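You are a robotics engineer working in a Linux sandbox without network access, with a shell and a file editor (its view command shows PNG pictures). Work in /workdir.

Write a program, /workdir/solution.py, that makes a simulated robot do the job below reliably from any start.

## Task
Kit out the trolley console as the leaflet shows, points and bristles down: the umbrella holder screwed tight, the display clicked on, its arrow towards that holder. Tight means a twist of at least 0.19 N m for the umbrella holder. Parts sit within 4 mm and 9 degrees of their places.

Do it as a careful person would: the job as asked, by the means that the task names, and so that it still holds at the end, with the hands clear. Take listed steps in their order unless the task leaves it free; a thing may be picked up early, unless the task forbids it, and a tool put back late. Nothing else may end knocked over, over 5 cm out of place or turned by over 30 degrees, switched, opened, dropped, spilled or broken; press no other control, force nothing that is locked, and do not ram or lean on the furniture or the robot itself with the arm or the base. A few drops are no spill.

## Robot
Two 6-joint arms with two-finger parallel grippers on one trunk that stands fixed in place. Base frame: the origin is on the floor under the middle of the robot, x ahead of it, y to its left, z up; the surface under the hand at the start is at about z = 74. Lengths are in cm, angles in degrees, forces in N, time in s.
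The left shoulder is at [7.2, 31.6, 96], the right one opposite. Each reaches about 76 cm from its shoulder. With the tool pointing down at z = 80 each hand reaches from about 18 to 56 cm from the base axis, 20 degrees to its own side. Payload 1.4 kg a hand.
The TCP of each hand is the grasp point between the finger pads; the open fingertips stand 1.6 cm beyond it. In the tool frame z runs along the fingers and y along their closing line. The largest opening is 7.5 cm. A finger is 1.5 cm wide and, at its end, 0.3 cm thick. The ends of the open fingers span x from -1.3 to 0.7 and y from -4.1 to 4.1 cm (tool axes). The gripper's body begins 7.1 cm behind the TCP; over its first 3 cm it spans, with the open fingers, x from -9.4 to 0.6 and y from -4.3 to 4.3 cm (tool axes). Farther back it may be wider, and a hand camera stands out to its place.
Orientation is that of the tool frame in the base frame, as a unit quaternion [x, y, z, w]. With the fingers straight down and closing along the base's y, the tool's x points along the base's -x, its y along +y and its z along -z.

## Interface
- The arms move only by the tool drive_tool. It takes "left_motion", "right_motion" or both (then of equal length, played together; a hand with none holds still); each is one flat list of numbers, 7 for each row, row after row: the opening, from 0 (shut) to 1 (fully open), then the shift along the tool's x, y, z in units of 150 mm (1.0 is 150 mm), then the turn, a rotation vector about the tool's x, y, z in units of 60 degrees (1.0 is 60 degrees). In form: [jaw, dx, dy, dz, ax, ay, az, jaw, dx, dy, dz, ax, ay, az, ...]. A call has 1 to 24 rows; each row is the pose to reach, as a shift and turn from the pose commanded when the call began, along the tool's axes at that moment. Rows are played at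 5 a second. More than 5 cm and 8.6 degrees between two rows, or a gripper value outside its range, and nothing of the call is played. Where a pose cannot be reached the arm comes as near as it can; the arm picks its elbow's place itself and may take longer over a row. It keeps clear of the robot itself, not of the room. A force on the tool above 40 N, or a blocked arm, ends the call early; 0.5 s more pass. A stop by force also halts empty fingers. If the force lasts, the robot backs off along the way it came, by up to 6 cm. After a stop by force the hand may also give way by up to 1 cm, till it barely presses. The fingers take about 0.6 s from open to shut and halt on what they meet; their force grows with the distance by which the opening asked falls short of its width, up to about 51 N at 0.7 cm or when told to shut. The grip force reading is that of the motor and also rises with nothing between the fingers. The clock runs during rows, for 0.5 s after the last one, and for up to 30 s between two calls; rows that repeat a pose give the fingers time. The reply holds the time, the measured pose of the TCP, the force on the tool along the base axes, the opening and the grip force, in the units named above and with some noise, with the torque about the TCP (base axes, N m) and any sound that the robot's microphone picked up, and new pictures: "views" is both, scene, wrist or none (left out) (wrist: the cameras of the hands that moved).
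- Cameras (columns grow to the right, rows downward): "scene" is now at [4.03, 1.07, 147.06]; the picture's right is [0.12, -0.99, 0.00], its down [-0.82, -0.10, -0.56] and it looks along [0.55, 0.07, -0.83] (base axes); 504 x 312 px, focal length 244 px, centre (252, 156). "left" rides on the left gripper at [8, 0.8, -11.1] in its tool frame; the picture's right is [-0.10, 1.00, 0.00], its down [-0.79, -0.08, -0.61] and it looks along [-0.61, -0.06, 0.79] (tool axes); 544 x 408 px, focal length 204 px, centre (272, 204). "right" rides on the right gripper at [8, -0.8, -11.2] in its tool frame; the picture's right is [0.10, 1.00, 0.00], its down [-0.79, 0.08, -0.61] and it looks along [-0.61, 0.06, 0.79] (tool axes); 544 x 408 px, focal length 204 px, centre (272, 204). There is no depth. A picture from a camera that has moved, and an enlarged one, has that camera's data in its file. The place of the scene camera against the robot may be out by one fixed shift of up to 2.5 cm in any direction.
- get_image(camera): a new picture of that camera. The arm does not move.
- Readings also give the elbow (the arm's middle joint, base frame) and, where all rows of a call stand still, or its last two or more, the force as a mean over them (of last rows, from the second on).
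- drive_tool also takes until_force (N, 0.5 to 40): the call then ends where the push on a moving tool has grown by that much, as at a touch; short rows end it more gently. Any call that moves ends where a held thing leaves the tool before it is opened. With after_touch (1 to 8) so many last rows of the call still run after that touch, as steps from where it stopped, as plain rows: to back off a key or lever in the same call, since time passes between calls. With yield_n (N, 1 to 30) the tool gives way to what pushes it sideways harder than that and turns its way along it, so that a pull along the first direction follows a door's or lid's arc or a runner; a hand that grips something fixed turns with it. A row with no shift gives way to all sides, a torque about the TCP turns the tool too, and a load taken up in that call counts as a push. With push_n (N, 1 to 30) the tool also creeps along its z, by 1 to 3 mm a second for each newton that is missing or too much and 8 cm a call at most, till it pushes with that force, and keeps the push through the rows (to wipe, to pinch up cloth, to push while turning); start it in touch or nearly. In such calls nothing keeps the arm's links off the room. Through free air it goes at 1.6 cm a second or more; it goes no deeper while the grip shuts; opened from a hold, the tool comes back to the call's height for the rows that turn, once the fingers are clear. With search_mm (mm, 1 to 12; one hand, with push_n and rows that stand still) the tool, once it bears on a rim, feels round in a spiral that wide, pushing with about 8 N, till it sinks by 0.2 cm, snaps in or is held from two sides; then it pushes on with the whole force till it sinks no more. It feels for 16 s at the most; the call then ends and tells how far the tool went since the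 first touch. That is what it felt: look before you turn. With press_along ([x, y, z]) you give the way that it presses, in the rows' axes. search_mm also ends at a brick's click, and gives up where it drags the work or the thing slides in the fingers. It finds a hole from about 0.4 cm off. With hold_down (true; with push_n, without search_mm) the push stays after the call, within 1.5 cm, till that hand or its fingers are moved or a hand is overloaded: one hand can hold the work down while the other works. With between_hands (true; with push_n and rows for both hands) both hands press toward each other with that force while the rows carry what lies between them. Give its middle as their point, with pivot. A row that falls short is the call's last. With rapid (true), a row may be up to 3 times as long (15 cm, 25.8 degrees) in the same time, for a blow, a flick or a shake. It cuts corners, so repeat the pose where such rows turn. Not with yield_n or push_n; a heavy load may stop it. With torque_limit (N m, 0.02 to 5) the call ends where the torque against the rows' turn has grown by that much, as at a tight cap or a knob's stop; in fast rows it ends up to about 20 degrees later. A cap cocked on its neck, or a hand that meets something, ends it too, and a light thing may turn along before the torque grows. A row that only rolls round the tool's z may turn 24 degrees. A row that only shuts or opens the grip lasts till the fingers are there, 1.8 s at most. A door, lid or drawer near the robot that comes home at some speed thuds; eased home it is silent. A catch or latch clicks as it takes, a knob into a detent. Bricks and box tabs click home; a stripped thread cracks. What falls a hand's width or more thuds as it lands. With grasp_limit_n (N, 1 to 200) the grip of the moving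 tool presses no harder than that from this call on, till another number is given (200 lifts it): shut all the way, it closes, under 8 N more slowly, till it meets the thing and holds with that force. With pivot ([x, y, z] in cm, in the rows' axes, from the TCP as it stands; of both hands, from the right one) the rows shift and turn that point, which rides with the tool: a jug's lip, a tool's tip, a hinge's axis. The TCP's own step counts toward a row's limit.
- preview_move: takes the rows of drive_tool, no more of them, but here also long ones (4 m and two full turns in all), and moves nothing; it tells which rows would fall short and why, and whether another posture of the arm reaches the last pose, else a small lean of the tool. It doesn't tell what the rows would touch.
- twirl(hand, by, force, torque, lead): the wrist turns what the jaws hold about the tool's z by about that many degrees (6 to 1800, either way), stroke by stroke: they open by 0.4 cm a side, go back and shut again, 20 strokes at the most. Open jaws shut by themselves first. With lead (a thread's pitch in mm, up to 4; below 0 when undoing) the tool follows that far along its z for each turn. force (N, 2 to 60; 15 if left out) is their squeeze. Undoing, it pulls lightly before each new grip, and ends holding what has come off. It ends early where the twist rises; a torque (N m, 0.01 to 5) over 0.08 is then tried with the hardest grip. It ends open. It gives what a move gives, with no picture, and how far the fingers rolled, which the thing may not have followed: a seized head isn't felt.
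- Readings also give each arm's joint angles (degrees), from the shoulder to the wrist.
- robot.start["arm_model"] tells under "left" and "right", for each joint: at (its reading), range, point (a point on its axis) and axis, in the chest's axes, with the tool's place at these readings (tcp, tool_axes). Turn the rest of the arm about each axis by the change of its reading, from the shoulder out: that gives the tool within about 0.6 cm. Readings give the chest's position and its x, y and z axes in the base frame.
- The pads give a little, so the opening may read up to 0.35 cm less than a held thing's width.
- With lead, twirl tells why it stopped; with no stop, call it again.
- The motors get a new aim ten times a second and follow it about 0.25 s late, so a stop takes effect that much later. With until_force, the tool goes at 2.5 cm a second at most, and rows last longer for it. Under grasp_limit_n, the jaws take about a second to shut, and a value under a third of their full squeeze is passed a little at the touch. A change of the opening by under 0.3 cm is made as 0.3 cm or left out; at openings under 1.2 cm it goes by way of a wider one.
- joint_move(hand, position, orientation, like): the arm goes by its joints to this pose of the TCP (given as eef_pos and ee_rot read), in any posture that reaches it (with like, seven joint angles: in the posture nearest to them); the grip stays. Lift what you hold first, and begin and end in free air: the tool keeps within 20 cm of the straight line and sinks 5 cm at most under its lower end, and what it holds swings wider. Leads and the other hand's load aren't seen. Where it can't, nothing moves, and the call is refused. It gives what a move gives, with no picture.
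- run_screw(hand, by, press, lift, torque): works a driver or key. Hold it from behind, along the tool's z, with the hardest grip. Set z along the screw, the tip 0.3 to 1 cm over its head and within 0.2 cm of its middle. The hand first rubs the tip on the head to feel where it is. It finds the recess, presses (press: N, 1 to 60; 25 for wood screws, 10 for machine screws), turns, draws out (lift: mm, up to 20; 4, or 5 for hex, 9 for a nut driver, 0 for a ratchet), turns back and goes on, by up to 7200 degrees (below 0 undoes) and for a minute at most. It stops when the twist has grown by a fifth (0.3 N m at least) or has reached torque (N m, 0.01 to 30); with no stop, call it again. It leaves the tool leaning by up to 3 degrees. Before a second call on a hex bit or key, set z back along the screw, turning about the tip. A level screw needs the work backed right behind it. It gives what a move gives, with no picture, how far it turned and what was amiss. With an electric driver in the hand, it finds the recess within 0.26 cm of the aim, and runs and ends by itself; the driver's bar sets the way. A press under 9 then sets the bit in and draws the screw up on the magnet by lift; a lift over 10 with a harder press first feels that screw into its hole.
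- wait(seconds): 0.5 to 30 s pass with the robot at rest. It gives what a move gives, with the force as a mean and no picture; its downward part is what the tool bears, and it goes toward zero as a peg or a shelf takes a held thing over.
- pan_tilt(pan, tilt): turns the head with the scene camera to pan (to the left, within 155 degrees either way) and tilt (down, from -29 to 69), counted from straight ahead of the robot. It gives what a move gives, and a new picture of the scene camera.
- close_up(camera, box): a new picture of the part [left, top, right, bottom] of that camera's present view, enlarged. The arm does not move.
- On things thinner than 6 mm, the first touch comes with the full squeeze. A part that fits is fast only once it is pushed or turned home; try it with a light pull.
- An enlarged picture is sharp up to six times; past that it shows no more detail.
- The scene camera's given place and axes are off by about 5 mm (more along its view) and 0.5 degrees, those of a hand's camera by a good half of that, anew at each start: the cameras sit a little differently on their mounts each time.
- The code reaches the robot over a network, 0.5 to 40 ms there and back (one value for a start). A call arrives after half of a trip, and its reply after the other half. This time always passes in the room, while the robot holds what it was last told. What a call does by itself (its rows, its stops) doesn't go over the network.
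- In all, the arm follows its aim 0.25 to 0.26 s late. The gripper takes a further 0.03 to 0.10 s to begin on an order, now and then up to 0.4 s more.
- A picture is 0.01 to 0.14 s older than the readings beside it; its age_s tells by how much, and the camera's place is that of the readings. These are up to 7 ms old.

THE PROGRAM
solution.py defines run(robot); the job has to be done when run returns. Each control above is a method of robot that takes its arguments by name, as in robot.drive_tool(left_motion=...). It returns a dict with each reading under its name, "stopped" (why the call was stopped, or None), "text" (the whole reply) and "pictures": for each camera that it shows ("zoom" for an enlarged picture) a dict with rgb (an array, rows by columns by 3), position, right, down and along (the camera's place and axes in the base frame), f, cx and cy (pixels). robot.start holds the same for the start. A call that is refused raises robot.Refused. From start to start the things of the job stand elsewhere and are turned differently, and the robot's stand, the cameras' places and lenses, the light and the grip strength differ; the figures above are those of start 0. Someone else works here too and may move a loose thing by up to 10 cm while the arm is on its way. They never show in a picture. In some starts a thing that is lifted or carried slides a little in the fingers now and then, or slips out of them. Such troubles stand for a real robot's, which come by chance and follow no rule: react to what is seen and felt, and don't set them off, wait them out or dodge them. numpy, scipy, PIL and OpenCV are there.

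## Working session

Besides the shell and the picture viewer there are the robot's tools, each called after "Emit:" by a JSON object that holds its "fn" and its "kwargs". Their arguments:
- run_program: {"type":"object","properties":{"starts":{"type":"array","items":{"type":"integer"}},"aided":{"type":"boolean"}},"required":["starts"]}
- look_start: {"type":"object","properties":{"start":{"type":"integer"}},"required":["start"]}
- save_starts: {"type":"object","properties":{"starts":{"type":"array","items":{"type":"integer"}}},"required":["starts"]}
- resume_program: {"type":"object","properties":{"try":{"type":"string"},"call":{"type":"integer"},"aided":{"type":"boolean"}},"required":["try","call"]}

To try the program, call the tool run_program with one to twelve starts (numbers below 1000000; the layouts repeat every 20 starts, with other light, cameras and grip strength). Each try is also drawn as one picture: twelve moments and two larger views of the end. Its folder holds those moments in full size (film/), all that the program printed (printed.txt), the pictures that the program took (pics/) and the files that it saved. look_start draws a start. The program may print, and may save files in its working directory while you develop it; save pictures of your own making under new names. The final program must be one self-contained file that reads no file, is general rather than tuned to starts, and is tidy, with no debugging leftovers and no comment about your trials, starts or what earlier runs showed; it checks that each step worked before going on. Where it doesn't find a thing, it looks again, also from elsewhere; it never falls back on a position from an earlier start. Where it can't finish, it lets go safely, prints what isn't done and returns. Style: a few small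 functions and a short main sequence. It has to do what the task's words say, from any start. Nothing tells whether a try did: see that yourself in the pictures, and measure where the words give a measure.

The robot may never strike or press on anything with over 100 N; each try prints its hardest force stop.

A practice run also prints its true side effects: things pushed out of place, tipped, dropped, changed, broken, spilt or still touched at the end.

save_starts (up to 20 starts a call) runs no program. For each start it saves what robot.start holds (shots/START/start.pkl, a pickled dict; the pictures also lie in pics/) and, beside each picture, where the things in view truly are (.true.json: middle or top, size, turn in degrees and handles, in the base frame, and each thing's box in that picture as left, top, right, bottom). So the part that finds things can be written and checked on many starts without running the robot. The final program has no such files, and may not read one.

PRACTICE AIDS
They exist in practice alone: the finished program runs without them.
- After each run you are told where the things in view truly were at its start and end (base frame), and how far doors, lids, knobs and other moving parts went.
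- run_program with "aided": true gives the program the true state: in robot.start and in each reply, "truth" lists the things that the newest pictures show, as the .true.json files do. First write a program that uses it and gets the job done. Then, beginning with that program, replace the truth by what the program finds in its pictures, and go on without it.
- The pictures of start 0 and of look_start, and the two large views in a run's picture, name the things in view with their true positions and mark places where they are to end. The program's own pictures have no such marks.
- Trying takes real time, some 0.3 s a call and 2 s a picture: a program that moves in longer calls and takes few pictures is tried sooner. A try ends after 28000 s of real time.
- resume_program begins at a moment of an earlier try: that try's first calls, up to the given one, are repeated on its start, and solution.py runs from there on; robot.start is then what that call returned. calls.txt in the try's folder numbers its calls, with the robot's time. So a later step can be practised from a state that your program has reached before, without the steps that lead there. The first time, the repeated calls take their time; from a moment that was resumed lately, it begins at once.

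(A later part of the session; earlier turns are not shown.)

```bash
cd /workdir && wc -l src/*.py && cat src/a_geometry.py src/b_shapes.py
```

```text
  114 src/a_geometry.py
  111 src/b_shapes.py
  135 src/c_kit.py
  177 src/d_vision.py
   50 src/debug.py
  132 src/e_arm.py
   28 src/exp0.py
   30 src/exp1.py
  133 src/f_bench.py
  169 src/g_plan.py
  148 src/h_steps.py
 1227 total
from functools import lru_cache

import cv2
import numpy as np
from scipy.sparse import csr_matrix
from scipy.sparse.csgraph import dijkstra
from scipy.spatial import ConvexHull
from scipy.spatial.transform import Rotation

TABLE = 74.0
UP = np.array([0.0, 0.0, 1.0])


# ---------------------------------------------------------------- poses (4 x 4, cm and degrees)

def pose(at=(0, 0, 0), yaw=0.0, pitch=0.0, roll=0.0):
    """The pose turned about z, then y, then x; any of the arguments may be an array."""
    angles = np.stack(np.broadcast_arrays(yaw, pitch, roll, np.asarray(at)[..., 0])[:3], -1)
    T = np.zeros(angles.shape[:-1] + (4, 4))
    T[..., :3, :3] = Rotation.from_euler("ZYX", angles.reshape(-1, 3), True).as_matrix().reshape(T.shape[:-2] + (3, 3))
    T[..., :3, 3] = at
    T[..., 3, 3] = 1
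    return T


inv = np.linalg.inv


def norm(v):
    return np.linalg.norm(v, axis=-1)


def unit(v):
    return v / (norm(v)[..., None] + 1e-12)


def wrap(angle):
    return (angle + 180) % 360 - 180


def carry(T, points):
    """The points (n x 3) in the frame in which T is given."""
    return np.asarray(points) @ np.swapaxes(T[..., :3, :3], -1, -2) + T[..., None, :3, 3]


def shifted(T, by):
    return pose(by) @ T


def yaw_of(T):
    return np.degrees(np.arctan2(T[..., 1, 0], T[..., 0, 0]))


def upright(T, height):
    return pose([T[0, 3], T[1, 3], height], yaw_of(T))


def step(x):
    """The pose for six numbers: a shift and a rotation vector in radians."""
    T = np.eye(4)
    T[:3, :3], T[:3, 3] = Rotation.from_rotvec(x[3:]).as_matrix(), x[:3]
    return T


def step_between(A, B):
    D = inv(A) @ B
    return np.r_[D[:3, 3], Rotation.from_matrix(D[:3, :3]).as_rotvec()]


def gap_between(A, B):
    """How far two poses lie apart, in cm and in degrees."""
    x = step_between(A, B)
    return norm(x[:3]), np.degrees(norm(x[3:]))


# ---------------------------------------------------------------- the arms' links

SHOULDER = {"left": np.array([6.0, 30.0, 96.0]), "right": np.array([6.0, -30.0, 96.0])}
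SHOULDER_OUT, UPPER_ARM, FOREARM, FOREARM_RISE, WRIST, PALM, PALM_OUT = 2.0, 26.4, 25.22, 13.76, 7.4, 16.65, 4.4
JOINT_RANGE = np.array([[-140, 140], [-40, 118], [24, 175], [-88, 88], [-80, 80], [-118, 118]], float)


def links(side, q):
    """The frames of shoulder, elbow, wrist, palm and tool for six joint angles."""
    q = np.moveaxis(np.asarray(q, float), -1, 0)
    shoulder = pose(SHOULDER[side], q[0]) @ pose([SHOULDER_OUT, 0, 0], pitch=q[1])
    elbow = shoulder @ pose([0, 0, UPPER_ARM], pitch=q[2] - FOREARM_RISE)
    wrist = elbow @ pose([0, 0, FOREARM], pitch=q[3] + FOREARM_RISE)
    palm = wrist @ pose([0, 0, WRIST], roll=q[4])
    return shoulder, elbow, wrist, palm, palm @ pose(yaw=q[5]) @ pose([PALM_OUT, 0, PALM])


def joints(side, T):
    """The joint angles for tool poses, and how far each pose lies beyond the stretched arm."""
    x, z = T[..., :3, 0], T[..., :3, 2]
    palm = T[..., :3, 3] - PALM * z - PALM_OUT * x - SHOULDER[side]
    out = unit(palm * [1, 1, 0])
    across = np.cross(UP, out)
    dip = np.arctan2((z * out).sum(-1), z[..., 2])
    far = norm(palm[..., :2]) - WRIST * np.sin(dip) - SHOULDER_OUT
    high = palm[..., 2] - WRIST * np.cos(dip)
    stretch = (far ** 2 + high ** 2 - UPPER_ARM ** 2 - FOREARM ** 2) / (2 * UPPER_ARM * FOREARM)
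    bend = np.arccos(np.clip(stretch, -1, 1))
    lean = np.arctan2(far, high) - np.arctan2(FOREARM * np.sin(bend), UPPER_ARM + FOREARM * np.cos(bend))
    unrolled = np.cos(dip)[..., None] * out - np.sin(dip)[..., None] * UP
    roll = np.arctan2((np.cross(unrolled, x) * z).sum(-1), (unrolled * x).sum(-1))
    swing = -np.arcsin(np.clip((z * across).sum(-1), -1, 1))
    q = np.stack([np.arctan2(out[..., 1], out[..., 0]), lean, bend, dip - lean - bend, swing, roll], -1)
    return wrap(np.degrees(q) + [0, 0, FOREARM_RISE, -FOREARM_RISE, 0, 0]), np.maximum(stretch - 1, 0)


def tool_pose(at, heading, lean=0.0):
    """Fingers down, the camera on the side opposite to the heading, the tips leaning out along it."""
    return pose(at, heading, 180 - np.asarray(lean))


# ---------------------------------------------------------------- shapes, built from convex solids

def tints(rgb):
    """Brightness and two measures of colour that shading leaves alone."""
    r, g, b = np.moveaxis(np.asarray(rgb, np.float32), -1, 0)
    total = r + g + b + 60
    return np.stack([0.3 * r + 0.59 * g + 0.11 * b + 20, 4 * (r - g) / total, 4 * (g - b) / total], -1)


class Solid:
    """A convex piece in one colour; one without a colour only hides things or is in the way."""

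    def __init__(self, points, colour=None):
        hull = ConvexHull(points)
        self.points = hull.points[hull.vertices]
        self.middle = (self.points.min(0) + self.points.max(0)) / 2
        self.radius = norm(self.points - self.middle).max()
        self.tint = np.full(3, np.nan) if colour is None else tints(colour)
        self.planes, plane_of = np.unique(hull.equations.round(5) + 0.0, axis=0, return_inverse=True)
        ends = np.stack([np.roll(hull.simplices, -1, 1), np.roll(hull.simplices, -2, 1)], -1).reshape(-1, 2)
        sides = np.stack([np.repeat(plane_of, 3), plane_of[hull.neighbors].ravel()], -1)
        ends, sides = hull.points[ends[sides[:, 0] < sides[:, 1]]], sides[sides[:, 0] < sides[:, 1]]
        cuts = np.ceil(norm(ends[:, 1] - ends[:, 0]) / 0.15).astype(int)
        self.edge_sides = np.repeat(sides, cuts, 0)
        self.edge_runs = np.repeat((ends[:, 1] - ends[:, 0]) / cuts[:, None], cuts, 0)
        counts = np.arange(cuts.sum()) - np.repeat(np.cumsum(cuts) - cuts, cuts) + 0.5
        self.edge_points = np.repeat(ends[:, 0], cuts, 0) + counts[:, None] * self.edge_runs

    def outline(self, eye):
        """Points of the outline as seen from the eye, their edges, and the outward directions."""
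        facing = self.planes @ np.r_[eye, 1] > 0
        on = facing[self.edge_sides[:, 0]] != facing[self.edge_sides[:, 1]]
        points, runs = self.edge_points[on], self.edge_runs[on]
        outward = np.cross(points - eye, runs)
        return points, runs, outward * np.sign(outward @ (eye - self.points.mean(0)))[:, None]

    def depth(self, eye, rays):
        """How far unit rays from the eye run before they meet the solid."""
        depth = np.full(len(rays), np.inf)
        near = norm(self.middle - eye) ** 2 - (rays @ (self.middle - eye)) ** 2 < self.radius ** 2
        if near.any():
            slope = rays[near] @ self.planes[:, :3].T + 1e-12
            cut = -(self.planes @ np.r_[eye, 1]) / slope
            enter, leave = np.where(slope < 0, cut, -np.inf).max(1), np.where(slope > 0, cut, np.inf).min(1)
            depth[near] = np.where((enter < leave) & (enter > 0), enter, np.inf)
        return depth

    def distance(self, points, most):
        """Roughly how far points lie outside the solid, counted up to `most`."""
        distance = np.full(len(points), float(most))
        near = ((points > self.points.min(0) - most) & (points < self.points.max(0) + most)).all(1)
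        distance[near] = (points[near] @ self.planes[:, :3].T + self.planes[:, 3]).max(1, initial=-np.inf)
        return np.minimum(distance, most)


def turned(profile, colour=None, at=(0, 0), sides=24):
    """A round solid from (radius, height) pairs."""
    a = np.linspace(0, 2 * np.pi, sides, endpoint=False)
    return Solid(np.vstack([np.c_[at[0] + r * np.cos(a), at[1] + r * np.sin(a), z + 0 * a] for r, z in profile]), colour)


def rod(width, low, high, colour=None, at=(0, 0), sides=24):
    return turned([(width / 2, low), (width / 2, high)], colour, at, sides)


def slab(long, wide, low, high, colour=None, at=(0, 0), corner=0.0, bevel=0.0):
    """A box with rounded upright edges and a bevelled top."""
    a = np.radians(np.concatenate([np.linspace(0.1, 89.9, 8) + 90 * k for k in range(4)]))
    way = np.c_[np.cos(a), np.sin(a)]
    rim = at + corner * way + np.sign(way) * (np.array([long, wide]) / 2 - corner)
    levels = (rim, low), (rim, high - bevel), (rim - bevel * way, high)
    return Solid(np.vstack([np.c_[outline, z + 0 * a] for outline, z in levels]), colour)


def disc(width, thick, height, colour):
    """A disc that stands on its rim."""
    return Solid(carry(pose([0, 0, height], roll=90), rod(width, -thick / 2, thick / 2, sides=36).points), colour)


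def surface(solids, spacing):
    """Points spread over the corners, edges and faces of solids."""
    points = [solid.points for solid in solids] + [solid.edge_points for solid in solids]
    for solid in solids:
        grid = np.mgrid[tuple(map(slice, solid.points.min(0), solid.points.max(0) + spacing, [spacing] * 3))].reshape(3, -1).T
        out = grid @ solid.planes[:, :3].T + solid.planes[:, 3]
        grid = (grid - out.max(1)[:, None] * solid.planes[out.argmax(1), :3])[abs(out.max(1)) < spacing]
        points.append(grid[solid.distance(grid, 1) < 0.01])
    points = np.vstack(points)
    return points[np.unique(np.round(points / spacing), axis=0, return_index=True)[1]]


class Thing:
    """Solids that move together; the pose is kept relative to what the thing stands on or is held by."""

    def __init__(self, name, solids, local=None, parent=None):
        self.name, self.solids, self.local, self.parent = name, solids, local, parent

    @property
    def pose(self):
        return self.local if self.parent is None else self.parent.pose @ self.local

    @pose.setter
    def pose(self, T):
        self.local = T if self.parent is None else inv(self.parent.pose) @ T

    def attach(self, parent):
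        T = self.pose
        self.parent = parent
        self.pose = T
```

```bash
cd /workdir && cat src/c_kit.py src/d_vision.py
```

```text
# ---------------------------------------------------------------- the kit

GREY, DARK, BLACK, WHITE, STEEL = (100, 100, 106), (55, 54, 56), (22, 22, 24), (225, 220, 215), (150, 145, 145)
WOOD, WOOD_SIDE, BARE_WOOD, TABLE_TOP = (170, 120, 80), (105, 72, 42), (215, 175, 125), (175, 155, 118)
ORANGE, YELLOW, GOLD, RED = (245, 115, 50), (235, 210, 50), (215, 165, 35), (185, 35, 30)
PINK, GREEN, BLUE, SCREEN = (215, 50, 95), (35, 100, 55), (45, 80, 165), (200, 205, 160)
DECK, BLOCK_TOP = 3.6, 2.4
TEE_HOLES = [(-5.5 + 2.8 * k, -6.6) for k in range(6)]


def console_solids():
    flat = DECK, DECK + 0.004
    holes = [(1.26, (-5.5, 5.0)), (0.83, (-5.5, 1.2)), (1.67, (7.2, -2.8))] + [(0.6, at) for at in TEE_HOLES]
    slots = [(10.18, 0.35, (1.4, 7.0)), (4.15, 0.5, (-3.8, -3.0)), (4.15, 0.5, (2.2, -3.0)), (1.62, 0.42, (11.2, -6.0)),
             (7.36, 3.95, (1.0, 2.2))]
    return ([slab(27, 17.55, 0.5, DECK - 0.01, DARK, corner=2.2), slab(27, 17.55, DECK - 0.01, DECK, GREY, corner=2.2),
             slab(1.78, 1.78, DECK, DECK + 0.55, ORANGE, (10.4, 0.4), 0.1), rod(0.72, DECK, 4.85, STEEL, (10.6, 5.8))]
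            + [rod(4.43, *flat, BLACK, (-10.2, y), 48) for y in (-5.4, 0, 5.4)]
            + [rod(width, *flat, BLACK, at) for width, at in holes]
            + [slab(long, wide, *flat, BLACK, at) for long, wide, at in slots])


def block_solids():
    return [slab(19, 24, 0, BLOCK_TOP - 0.01, WOOD_SIDE), slab(19, 24, BLOCK_TOP - 0.01, BLOCK_TOP, WOOD)]


def ball(colour):
    return [turned([(2.135 * np.sin(a), 2.135 * (1 - np.cos(a))) for a in np.linspace(0, np.pi, 17)], colour, sides=32)]


def tee(long, colour):
    return [turned([(0.07, 0), (0.27, 0.85), (0.27, long - 1.1)], colour),
            turned([(0.27, long - 1.1), (0.5, long - 0.3), (0.5, long)], colour)]


def chip(colour):
    return [disc(3.98, 0.33, 2.0, colour), disc(2.43, 0.35, 2.0, WHITE)]


def holder():
    return [turned([(1.9, 0), (1.9, 0.8), (1.7, 1.2)], BLACK, sides=36), rod(3.2, 1.2, 9.5, STEEL, sides=36),
            rod(2.7, 9.5, 9.505, BLACK, sides=36)]


def display():
    arrow = Solid([(x, y, z) for x, y in ((-0.45, 0.75), (0.45, 0.75), (0, 1.5)) for z in (1.7, 1.705)], RED)
    return [slab(4.4, 4.4, 0, 1.67, BLACK, corner=0.7, bevel=0.2), slab(3.4, 3.4, 1.67, 1.7, SCREEN), arrow]


def card():
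    return [slab(10, 0.18, 0, 11, WHITE), slab(9.96, 0.02, 9.24, 10.93, GREEN, (0, -0.09))]


def finder():
    return ([slab(7.18, 3.77, 0, 9.66, WHITE, corner=0.7, bevel=0.22), slab(5.37, 0.1, 2.97, 7.72, BLACK, (0, -1.89))]
            + [rod(2.36, 9.66, 10.2, BLACK, (x, 0)) for x in (-1.57, 1.57)])


def pen():
    return [turned([(0.35, 0), (0.62, 0.3), (0.62, 6.28)], WHITE), turned([(0.66, 6.28), (0.66, 9.26), (0.58, 9.6)], BLUE)]


def pencil():
    return [turned([(0.06, 0), (0.39, 1.7)], BARE_WOOD), rod(0.78, 1.7, 8.9, GREEN)]


def cleaner():
    return [rod(1.58, 0, 1.35, WHITE), turned([(0.82, 1.35), (0.82, 3.13), (0.68, 4.82)], GOLD),
            turned([(0.68, 4.82), (0.9, 7.9), (0.76, 9.1)], GOLD)]


def fork():
    prongs = [slab(0.5, 0.26, 0, 3.3, STEEL, (x, 0)) for x in (-0.5, 0.5)]
    return [slab(2.2, 0.9, 3.3, 7.6, RED, corner=0.35, bevel=0.28), *prongs]


ANY_WAY, BY_FACES, BY_SIDES = range(0, 360, 15), (0, 180), (0, 90, 180, 270)


class Part(Thing):
    """A part: where it waits on its block, where it goes on the console, and how wide and high it is gripped."""

    def __init__(self, name, solids, block, at, place, width, height, headings=ANY_WAY):
        super().__init__(name, solids, pose(at), block)
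        self.block, self.home, self.place = block, pose(at), pose(place)
        self.width, self.height, self.headings = width, height, headings
        self.round = headings is ANY_WAY
        self.points = surface(solids, 0.8)
        self.length = max(solid.points[:, 2].max() for solid in solids)

    @property
    def middle(self):
        return carry(self.pose, [self.length / 2 * UP])[0]


def make_parts(gear, tees):
    """The parts in the order of the leaflet."""
    return [
        Part("umbrella holder", holder(), gear, (5.4, -0.4, 2.4), (10.6, 5.8, DECK), 3.2, 8.2),
        Part("display", display(), gear, (5.5, -7.8, 2.4), (10.4, 0.4, DECK), 4.4, 1.3, BY_SIDES),
        Part("orange ball", ball(ORANGE), tees, (0, 7.8, 1.87), (-10.2, 5.4, 2.0), 4.27, 2.3),
        Part("yellow ball", ball(YELLOW), tees, (-6.2, 7.8, 1.87), (-10.2, 0, 2.0), 4.27, 2.3),
        Part("white ball", ball(WHITE), tees, (6.2, 7.8, 1.87), (-10.2, -5.4, 2.0), 4.27, 2.3),
        Part("score card", card(), gear, (3.4, 10.0, 0.4), (1.4, 7.0, 0.8), 0.2, 9.2, BY_FACES),
        Part("laser finder", finder(), gear, (-4.3, 2.8, 2.4), (1.0, 2.2, 0.8), 3.8, 8.0, BY_FACES),
        Part("marker pen", pen(), tees, (6.6, -4.5, 0.4), (-5.5, 5.0, 0.8), 1.35, 8.0),
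        Part("score pencil", pencil(), tees, (2.2, -4.5, 0.4), (-5.5, 1.2, 0.8), 0.7, 7.8),
        Part("blue chip", chip(BLUE), tees, (-4.5, 1.0, 0.4), (2.2, -3.0, 2.0), 0.33, 3.6, BY_FACES),
        Part("red chip", chip(RED), tees, (4.5, 1.0, 0.4), (-3.8, -3.0, 2.0), 0.33, 3.6, BY_FACES),
        Part("groove cleaner", cleaner(), gear, (-0.5, -8.8, 0.4), (7.2, -2.8, 0.8), 1.8, 8.0),
        Part("pitch fork", fork(), gear, (-5.5, -8.8, 0.4), (11.2, -6.0, 0.8), 0.9, 6.4, BY_FACES),
        Part("short tee 1", tee(5.4, PINK), tees, (-2.2, -9.0, 0.4), (*TEE_HOLES[5], 0.8), 1.1, 5.2),
        Part("short tee 2", tee(5.4, PINK), tees, (-6.6, -4.5, 0.4), (*TEE_HOLES[4], 0.8), 1.1, 5.2),
        Part("long tee 1", tee(7.0, WHITE), tees, (6.6, -9.0, 0.4), (*TEE_HOLES[3], 0.8), 1.1, 6.8),
        Part("long tee 2", tee(7.0, WHITE), tees, (2.2, -9.0, 0.4), (*TEE_HOLES[2], 0.8), 1.1, 6.8),
        Part("long tee 3", tee(7.0, WHITE), tees, (-6.6, -9.0, 0.4), (*TEE_HOLES[1], 0.8), 1.1, 6.8),
        Part("long tee 4", tee(7.0, WHITE), tees, (-2.2, -4.5, 0.4), (*TEE_HOLES[0], 0.8), 1.1, 6.8)]


@lru_cache
def gripper_solids(opening):
    cuts = [(1.35, -0.6, 0.26), (-0.9, -2.7, 0.59), (-5.25, -6.15, 2.36), (-6.3, -9.4, 2.36)]
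    fingers = [Solid([(x, s * (opening / 2 + y), z) for z, back, thick in cuts[k:k + 2]
                      for x in (back, 0.6) for y in (0.03 - 0.04 * z, thick)], DARK if k < 2 else None)
               for s in (-1, 1) for k in range(3)]
    return fingers + [slab(10, 8.6, -9, -6.3, at=(-4.4, 0)), rod(6.5, -20, -9, at=(-4.4, 0), sides=8),
                      slab(11, 3, -13.8, -11.2, at=(4.5, 0))]


@lru_cache
def gripper_points(opening, spacing):
    solids = gripper_solids(opening)
    return np.vstack([surface(solids[:6], spacing) + 0.2 * UP, surface(solids[6:], 2.5 * spacing)])


# ---------------------------------------------------------------- fitting shapes to the edges in pictures

def given_pose(picture):
    T = np.eye(4)
    axes = np.c_[picture["right"], picture["down"], picture["along"]]
    T[:3, :3], T[:3, 3] = Rotation.from_matrix(axes).as_matrix(), picture["position"]
    return T


class View:
    """A picture, with the pose that its camera is believed to have."""

    def __init__(self, picture, camera):
        self.rgb, self.camera, self.f = picture["rgb"], camera, picture["f"]
        self.centre = np.array([picture["cx"], picture["cy"]]) - 0.5
        self.size = np.array(self.rgb.shape[1::-1])
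        self.tints, self.slope_maps = tints(self.rgb), {}

    def pixels(self, points):
        p = carry(inv(self.camera), points)
        return p[..., :2] / np.maximum(p[..., 2:], 1e-3) * self.f + self.centre

    def rays(self, pixels):
        return unit(np.c_[(pixels - self.centre) / self.f, np.ones(len(pixels))]) @ self.camera[:3, :3].T

    def shows(self, pixels, border=3):
        return ((pixels > border) & (pixels < self.size - 1 - border)).all(-1)

    def slopes(self, pixels, blur):
        """The change of the tints along the picture's columns and rows."""
        if blur not in self.slope_maps:
            soft = cv2.GaussianBlur(self.tints, (0, 0), blur)
            scale = np.full_like(soft, 1.25 * np.hypot(blur, 1))
            scale[..., 0] /= cv2.GaussianBlur(soft[..., 0], (0, 0), 6 + 2 * blur)
            self.slope_maps[blur] = [cv2.Sobel(soft, -1, d, 1 - d, ksize=1) * scale for d in (1, 0)]
        pixels = np.clip(pixels, -9, 9999).astype(np.float32)
        return [cv2.remap(m, pixels, None, cv2.INTER_LINEAR) for m in self.slope_maps[blur]]

    def first_met(self, pixels, things):
        """The solid that each pixel shows, and its tint."""
        rays, nearest = self.rays(pixels), np.full(len(pixels), np.inf)
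        met, tint = np.zeros(len(pixels), np.int64), np.tile(tints(TABLE_TOP), (len(pixels), 1))
        for thing in things:
            T = inv(thing.pose)
            eye, own_rays = (T @ self.camera)[:3, 3], rays @ T[:3, :3].T
            for solid in thing.solids:
                depth = solid.depth(eye, own_rays)
                nearer = depth < nearest
                nearest[nearer], met[nearer], tint[nearer] = depth[nearer], id(solid), solid.tint
        return met, tint


class Edges:
    """The points at which a view should show edges of some things, and what lies on both sides."""

    def __init__(self, view, things, others, spacing=4.0):
        self.view = view
        found = []
        for number, thing in enumerate(things):
            T = thing.pose
            for solid in thing.solids:
                points, runs, outward = solid.outline((inv(T) @ view.camera)[:3, 3])
                pixels = view.pixels(carry(T, points))
                length = norm(view.pixels(carry(T, points + runs)) - pixels) * view.shows(pixels)
                keep = np.diff(np.floor(np.cumsum(length) / spacing + 0.5), prepend=0) > 0
                found.append((carry(T, points[keep]), outward[keep] @ T[:3, :3].T,
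                              np.full(keep.sum(), id(solid)), np.full(keep.sum(), number)))
        points, outward, solid, owner = (np.concatenate(column) for column in zip(*found))
        normals, pixels, n = unit(outward @ view.camera[:3, :2]), view.pixels(points), len(points)
        met, tint = view.first_met(np.vstack([pixels - 0.8 * normals, pixels + 2 * normals]), [*things, *others])
        change = np.c_[np.log(tint[n:, 0] / tint[:n, 0]), tint[n:, 1:] - tint[:n, 1:]]
        keep = (met[:n] == solid) & (norm(change) > 0.1)
        self.points, self.normals, self.owner, self.solid = points[keep], normals[keep], owner[keep], solid[keep]
        self.change = change[keep]

    def strength(self, pixels, blur):
        """How well the picture shows the expected edges at these pixels (any number of tries x edges)."""
        along_x, along_y = self.view.slopes(pixels, blur)
        normals, change = self.normals.astype(np.float32), self.change.astype(np.float32)
        slope = along_x * normals[:, :1] + along_y * normals[:, 1:]
        bright = slope[..., 0] * np.where(change[:, 0] < 0, -1, 1).astype(np.float32)
        bright = np.maximum(bright, -bright * np.clip(1.6 - 1.6 * abs(change[:, 0]), 0, 1))
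        hue = change[:, 1:] / np.maximum(norm(change[:, 1:]), 0.4)[:, None]
        colour = slope[..., 1] * hue[:, 0] + slope[..., 2] * hue[:, 1]
        return np.maximum(np.hypot(bright, np.maximum(colour, 0)) + np.minimum(colour, 0), 0)

    def score(self, motions, blur):
        """The share of the edges that is seen, for each of many motions of the things."""
        strength = self.strength(self.view.pixels(carry(motions, self.points)), blur)
        return (strength ** 2 / (strength ** 2 + 0.2 ** 2)).sum(1) / max(len(self.points), 1)

    def offsets(self, motion, reach):
        """How many pixels outward the likeliest edge lies from each point, and how clear it is."""
        steps = np.arange(-np.ceil(reach) - 1, np.ceil(reach) + 2)
        pixels = self.view.pixels(carry(motion, self.points)) + steps[:, None, None] * self.normals
        s = self.strength(pixels, 1.0 if reach < 12 else 2.0)
        peaks = np.where((s[1:-1] > s[:-2]) & (s[1:-1] >= s[2:]), s[1:-1], 0)
        clear = peaks ** 2 / (peaks ** 2 + 0.12 ** 2)
        best = (peaks / (peaks + 0.5) * np.exp(-(steps[1:-1, None] / reach) ** 2)).argmax(0)
        each = np.arange(len(best))
        before, at, after = s[best, each], s[best + 1, each], s[best + 2, each]
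        between = np.clip((after - before) / np.maximum(2 * (2 * at - before - after), 1e-6), -0.5, 0.5)
        return steps[best + 1] + between, clear[best, each]

    def leverage(self, motion, frame):
        """By how many pixels each edge moves outward for a small step of the frame."""
        points = carry(motion, self.points)
        p = carry(inv(self.view.camera), points)
        way = np.c_[self.normals, -(self.normals * p[:, :2]).sum(1) / p[:, 2]] * (self.view.f / p[:, 2:])
        way = way @ self.view.camera[:3, :3].T @ frame[:3, :3]
        return np.c_[way, np.cross(carry(inv(frame), points), way)]


def spread(shift, turn):
    """The covariance of a step, from deviations in cm and degrees."""
    return np.diag(np.r_[np.ones(3) * shift, np.radians(np.ones(3) * turn)] ** 2 + 1e-10)


class Fit:
    """The motion of some things, about a frame and within a spread, that lays their edges on the pictures' edges."""

    def __init__(self, views, things, others, frame, doubt):
        self.frame, self.trust = frame, inv(doubt)
        self.x, self.seen, self.count, self.doubt = np.zeros(6), 0.0, 0, doubt
        self.edges = self.edges_at(views, things, others, 6.0)
        if self.edges:
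            reach = max(self.blur_of(e, doubt) for e in self.edges)
            results = [self.settle(x, min(2.5 * reach, 6 + reach / 2)) for x in self.guesses(doubt, reach)]
            self.x = max(results, key=lambda r: r[1] - 0.002 * r[0] @ self.trust @ r[0])[0]
            self.edges = self.edges_at(views, things, others, 3.0)
        if self.edges:
            self.x, self.seen, self.doubt = self.settle(self.x, 3)
            self.count = sum(len(e.points) for e in self.edges)

    @property
    def motion(self):
        return self.frame @ step(self.x) @ inv(self.frame)

    def edges_at(self, views, things, others, spacing):
        moved = [Thing(t.name, t.solids, self.motion @ t.pose) for t in things]
        edges = [Edges(view, moved, others, spacing) for view in views]
        for e in edges:
            e.points = carry(inv(self.motion), e.points)
        return [e for e in edges if len(e.points) > 5]

    def blur_of(self, edges, doubt):
        J = edges.leverage(np.eye(4), self.frame)
        return np.sqrt(np.percentile((J @ doubt * J).sum(1), 75))

    def guesses(self, doubt, reach, tries=2500):
        """A few different steps from which to start."""
        if reach < 2.5:
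            return [np.zeros(6)]
        xs = 1.2 * np.random.default_rng(0).standard_normal((tries, 6)) @ np.linalg.cholesky(doubt).T
        motions = np.tile(np.eye(4), (tries, 1, 1))
        motions[:, :3, :3], motions[:, :3, 3] = Rotation.from_rotvec(xs[:, 3:]).as_matrix(), xs[:, :3]
        motions = self.frame @ motions @ inv(self.frame)
        score = sum(e.score(motions, 2.0 if self.blur_of(e, doubt) < 12 else 4.0) * len(e.points) for e in self.edges)
        return [np.zeros(6), *xs[np.argsort(-score)[:5]]]

    def settle(self, x, reach):
        """Gauss-Newton steps with a shrinking search; gives the step, the share of edges seen and the covariance."""
        for reach in [r for r in reach * 0.7 ** np.arange(12) if r > 2.5] + [2.5, 2, 2]:
            frame = self.frame @ step(x)
            motion = frame @ inv(self.frame)
            J = np.vstack([e.leverage(motion, frame) for e in self.edges])
            offset, clear = np.hstack([e.offsets(motion, reach) for e in self.edges])
            change = np.zeros(6)
            for width in (reach, reach / 2, reach / 3):
                weight = 0.5 * clear / (1 + ((offset - J @ change) / width) ** 2) ** 2 / width ** 2
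                normal = J.T * weight @ J / 4 + self.trust
                change = np.linalg.solve(normal, J.T * weight @ offset / 4 - self.trust @ x)
            x = step_between(self.frame, frame @ step(change))
        self.agree = clear * np.exp(-((offset - J @ change) / 1.5) ** 2)
        return x, self.agree.mean(), inv(normal)
```

```bash
cd /workdir && cat src/e_arm.py src/f_bench.py
```

```text
# ---------------------------------------------------------------- an arm that learns how its readings err

class Trouble(Exception):
    """A step did not work."""


class Arm:
    """Moves in true poses. Its errors are six joint offsets, a shift of the arm, and a rest that holds nearby."""

    NEARBY = spread(0.4, 0.7)

    def __init__(self, robot, side):
        self.robot, self.side, self.jaw, self.held = robot, side, 7.5, None
        self.errors = np.zeros(15)
        self.doubt = np.diag(np.r_[0.6, 1.2, 3, 4.5, 1.8, 2.2, 0.7, 0.7, 0.6, np.zeros(6)] ** 2)
        self.doubt[9:, 9:] = self.NEARBY
        self.hand = Thing("hand", [])
        self.limbs = [Thing("limb", [rod(8, -3, long + 3, sides=8)]) for long in (UPPER_ARM, FOREARM, WRIST)]
        self.take(robot.start)
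        self.command, self.seen_at = self.read, self.pose
        self.given_mount = self.mount = inv(self.read) @ given_pose(robot.start["pictures"][side])
        outward = 1 if side == "left" else -1
        self.rest_pose = tool_pose([22, 50 * outward, 100], 50 * outward, 15)

    def take(self, reply):
        self.reply = reply
        self.force, self.moment = (np.array(reply[f"{self.side}_{name}"]) for name in ("force", "moment"))
        self.opening = reply[self.side + "_gripper_width"]
        self.hand.solids = gripper_solids(round(self.opening, 1))
        self.read = pose(reply[self.side + "_eef_pos"])
        self.read[:3, :3] = Rotation.from_quat(reply[self.side + "_ee_rot"]).as_matrix()
        self.refresh()

    def refresh(self):
        for thing, T in zip([*self.limbs, self.hand], self.frames(joints(self.side, self.read)[0])):
            thing.pose = T

    @property
    def pose(self):
        return self.hand.pose

    @property
    def aim(self):
        return self.frames(joints(self.side, self.command)[0])[-1]

    def shift(self, errors):
        middle = np.array([0, 20, 85, 75, 0, 0])
        tools = links(self.side, [middle, middle + errors[:6]])[-1]
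        return errors[6:9] + tools[0, :3, 3] - tools[1, :3, 3]

    def frames(self, q, errors=None):
        """The true frames of shoulder, elbow, wrist and tool at these readings of the joints."""
        errors = self.errors if errors is None else errors
        shoulder, elbow, wrist, _, tool = shifted(np.array(links(self.side, q + errors[:6])), self.shift(errors))
        return shoulder, elbow, wrist, tool @ step(errors[9:])

    def angles(self, T):
        """The joint readings for true tool poses, and by how many degrees they keep off their ends."""
        true, beyond = joints(self.side, shifted(T @ inv(step(self.errors[9:])), -self.shift(self.errors)))
        q = true - self.errors[:6]
        return q, np.minimum(q - JOINT_RANGE[:, 0], JOINT_RANGE[:, 1] - q).min(-1) - 100 * beyond

    def see(self, picture):
        """A view from a picture of the hand's camera, which also tells the latest readings."""
        self.read = given_pose(picture) @ inv(self.given_mount)
        self.refresh()
        return View(picture, self.pose @ self.mount)

    def expect(self):
        """The covariance of the true tool pose here, and how that pose changes with the errors."""
        far, turn = gap_between(self.seen_at, self.pose)
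        kept = np.r_[np.ones(9), np.full(6, np.exp(-far / 15 - turn / 60))]
        self.errors, self.doubt = self.errors * kept, self.doubt * np.outer(kept, kept)
        self.doubt[9:, 9:] += self.NEARBY * (1.2 - kept[-1] ** 2)
        self.refresh()
        self.seen_at, q = self.pose, joints(self.side, self.read)[0]
        change = np.array([step_between(self.pose, self.frames(q, self.errors + e / 1e3)[-1]) * 1e3 for e in np.eye(15)]).T
        return change @ self.doubt @ change.T, change

    def learn(self, fit, doubt, change):
        """A Kalman update from a fit of standing things: they seem to have moved against the tool's error."""
        gain = self.doubt @ change.T @ inv(doubt)
        true = inv(fit.motion) @ self.pose
        self.doubt = self.doubt - gain @ (doubt - fit.doubt) @ gain.T
        for _ in range(3):
            self.errors = self.errors + gain @ step_between(self.pose, true)
            self.refresh()

    def drive(self, poses, **how):
        """Play true tool poses as rows; tells why they were stopped, if they were."""
        commands = links(self.side, self.angles(np.array(poses))[0])[-1]
        for first in range(0, len(commands), 24):
            chunk = commands[first:first + 24]
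            steps = np.array([step_between(self.command, T) for T in chunk])
            rows = np.c_[np.full(len(chunk), self.jaw / 7.5), steps[:, :3] / 15, np.degrees(steps[:, 3:]) / 60]
            self.take(self.robot.drive_tool(**{self.side + "_motion": rows.round(5).ravel().tolist()}, **how))
            self.command = self.read if self.reply["stopped"] else chunk[-1]
            if self.reply["stopped"]:
                break
        return self.reply["stopped"]

    def sweep(self, way):
        """Follow a finely spaced way of joint readings through free air, gently at both ends."""
        tools = self.frames(way)[-1]
        pace = np.max([np.array(gap_between(A, B)) / [5, 8] for A, B in zip(tools[::10], tools[1::10])])
        self.drive(tools[np.linspace(0, len(tools) - 1, int(1.15 * pace * len(tools)) + 4).round().astype(int)[1:]])
        if gap_between(self.command, self.read)[0] > 0.4:
            say("resync", gap_between(self.command, self.read))  #D
            self.command = self.read
        if self.reply["stopped"]:
            raise Trouble("the arm was stopped on its way")

    def move(self, goal, speed=8.0, rest=0, **how):
        """A straight move at so many cm a second."""
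        return self.drive(line(self.aim, goal, speed / 5) + [goal] * rest, **how)

    def nudge(self, goal, **how):
        """A move that also makes up for how far the tool now stands off its aim."""
        return self.move(goal @ inv(self.pose) @ self.aim, **how)

    def open(self, width, **how):
        self.jaw = float(np.clip(width, 0, 7.5))
        self.drive([self.aim] * 3, **how)


def line(start, goal, spacing):
    """Poses on the straight way from one pose to another."""
    far, turn = gap_between(start, goal)
    count = int(max(far / spacing, turn / min(7, 4 * spacing))) + 1
    return [start @ step(step_between(start, goal) * k / count) for k in range(1, count + 1)]


# ---------------------------------------------------------------- where things are

FLAT = np.array([1, 1, 0])


class Bench:
    """The things on the table as last seen, the arms and the cameras."""

    def __init__(self, robot):
        self.robot = robot
        self.left, self.right = self.arms = Arm(robot, "left"), Arm(robot, "right")
        self.console = Thing("console", console_solids())
        self.gear_block, self.tee_block = Thing("gear block", block_solids()), Thing("tee block", block_solids())
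        self.bases = [self.console, self.gear_block, self.tee_block]
        self.parts = make_parts(self.gear_block, self.tee_block)
        self.overview = None

    def arm_for(self, part):
        return self.left if part.block is self.tee_block else self.right

    def group(self, base):
        return [base] + [part for part in self.parts if part.parent is base]

    def besides(self, things):
        known = [thing for base in self.bases if base.local is not None for thing in self.group(base)]
        known += [part for part in self.parts if part.parent not in self.bases]
        known += [thing for arm in self.arms for thing in (arm.hand, *arm.limbs)]
        return [thing for thing in known if thing not in things]

    def enlarged(self, camera, whole, point, radius):
        """A new picture of what lies within a radius of a point."""
        depth = carry(inv(whole.camera), [point])[0, 2]
        half = whole.size * np.clip(radius * whole.f / depth / whole.size[1], 1 / 12, 1 / 2)
        middle = np.clip(whole.pixels([point])[0], half, whole.size - half)
        return self.robot.close_up(camera=camera, box=np.r_[middle - half, middle + half].tolist())["pictures"]["zoom"]

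    def from_above(self, point=None, radius=17.0):
        if point is None:
            return View(self.robot.get_image(camera="scene")["pictures"]["scene"], self.overview.camera)
        return View(self.enlarged("scene", self.overview, point, radius), self.overview.camera)

    def follow(self, base, view, shift=1.0, turn=3.0):
        """Fit a base, with what stands on it, near where it was; tells how well it is seen."""
        things = self.group(base)
        fit = Fit([view], things, self.besides(things), base.pose, spread(shift * FLAT + self.height_doubt * UP, turn * UP))
        if fit.seen > 0.45:
            base.pose = fit.motion @ base.pose
        return fit.seen

    def search(self, base, view):
        """Find a base anywhere on the table."""
        found = []
        for guess in likely_poses(view, base, self.group(base), pose([0, 0, TABLE]), 1.5, 10):
            base.pose = guess
            found.append((self.follow(base, view, 1.2, 5), base.pose))
        for _, guess in sorted(found, key=lambda f: -f[0])[:4]:
            near, sides = self.from_above(guess[:3, 3] + 3 * UP), []
            for turn in (0, 180):
                base.pose = guess @ pose(yaw=turn)
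                sides.append((self.follow(base, near), base.pose))
            seen, base.pose = max(sides, key=lambda f: f[0])
            say(base.name, np.round([f[0] for f in found], 2), np.round([f[0] for f in sides], 2))  #D
            if seen > 0.55:
                return near
        raise Trouble(f"the {base.name} is not to be seen")

    def survey(self, pan, tilt):
        """Find the console and the blocks, and set the scene camera right by them."""
        picture = self.robot.pan_tilt(pan=pan, tilt=tilt)["pictures"]["scene"]
        self.overview = View(picture, given_pose(picture))
        self.height_doubt = 1.5
        views = [self.search(base, self.overview) for base in self.bases]
        lift = TABLE - np.mean([base.pose[2, 3] for base in self.bases])
        camera, self.height_doubt = shifted(self.overview.camera, lift * UP), 0.0
        for base in self.bases:
            base.pose = upright(base.pose, TABLE)
        for _ in range(3):
            for view, base in zip(views, self.bases):
                view.camera = self.overview.camera = camera
                self.follow(base, view, 0.3, 1)
            things = self.standing()
            fit = Fit(views, things, self.besides(things), self.console.pose, spread(0.3, 0.5))
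            camera = inv(fit.motion) @ camera
            say(lift, fit.seen, fit.x * [1, 1, 1, 57, 57, 57])  #D
        self.mark_bounds()

    def mark_bounds(self):
        """The table's front edge is the first line across it; the leaflet stands behind the console."""
        corners = [carry(base.pose, base.solids[0].points)[:, 0] for base in self.bases]
        self.leaflet = Thing("leaflet", [slab(6, 46, -3, 30, at=(3, 0))], pose([corners[0].max() + 2.5, self.console.pose[1, 3], TABLE], pitch=15))
        xs = np.arange(np.concatenate(corners).min() - 1, 16, -0.25)
        pixels = self.overview.pixels(np.stack(np.broadcast_arrays(xs[:, None], np.arange(-25, 25), TABLE), -1))
        lines = norm(np.median(self.overview.slopes(pixels, 1.0)[1], axis=1)) > 0.06
        self.table_edge = xs[lines.argmax()] - 0.5

    def standing(self):
        return [thing for base in self.bases for thing in self.group(base)]

    def from_hand(self, arm, point=None, radius=6.0):
        if point is None:
            return arm.see(self.robot.get_image(camera=arm.side)["pictures"][arm.side])
        whole = View(self.robot.start["pictures"][arm.side], arm.pose @ arm.mount)
        return arm.see(self.enlarged(arm.side, whole, point, radius))

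    def look(self, arm, things=None, view=None):
        """Find out where the hand truly is, from how its camera sees things that stand still."""
        things, view = things or self.standing(), view or self.from_hand(arm)
        doubt, change = arm.expect()
        view.camera = arm.pose @ arm.mount
        fit = Fit([view], things, self.besides(things + arm.limbs), arm.pose, doubt)
        keep("look", fit)  #D
        if fit.seen < 0.5:
            raise Trouble("things are not where they were")
        arm.learn(fit, doubt, change)
        view.camera = arm.pose @ arm.mount
        return view


def likely_poses(view, thing, things, lying, spacing, turn, count=6):
    """The few places and turns on the table at which the most edges of a thing are seen."""
    shifts = np.mgrid[-32:32:spacing, -56:56:spacing, 0:1].reshape(3, -1).T
    poses, scores = [], []
    for yaw in range(0, 360, turn):
        thing.pose = pose([52, 0, 0], yaw) @ lying
        scores.append(Edges(view, things, []).score(pose(shifts), 1.5))
        poses.append(pose(shifts) @ thing.pose)
    poses, scores, best = np.concatenate(poses), np.concatenate(scores), []
    for _ in range(count):
        best.append(poses[scores.argmax()])
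        scores[(norm(poses[:, :3, 3] - best[-1][:3, 3]) < 3 * spacing) & (abs(wrap(yaw_of(poses) - yaw_of(best[-1]))) < 25)] = 0
    return best
```

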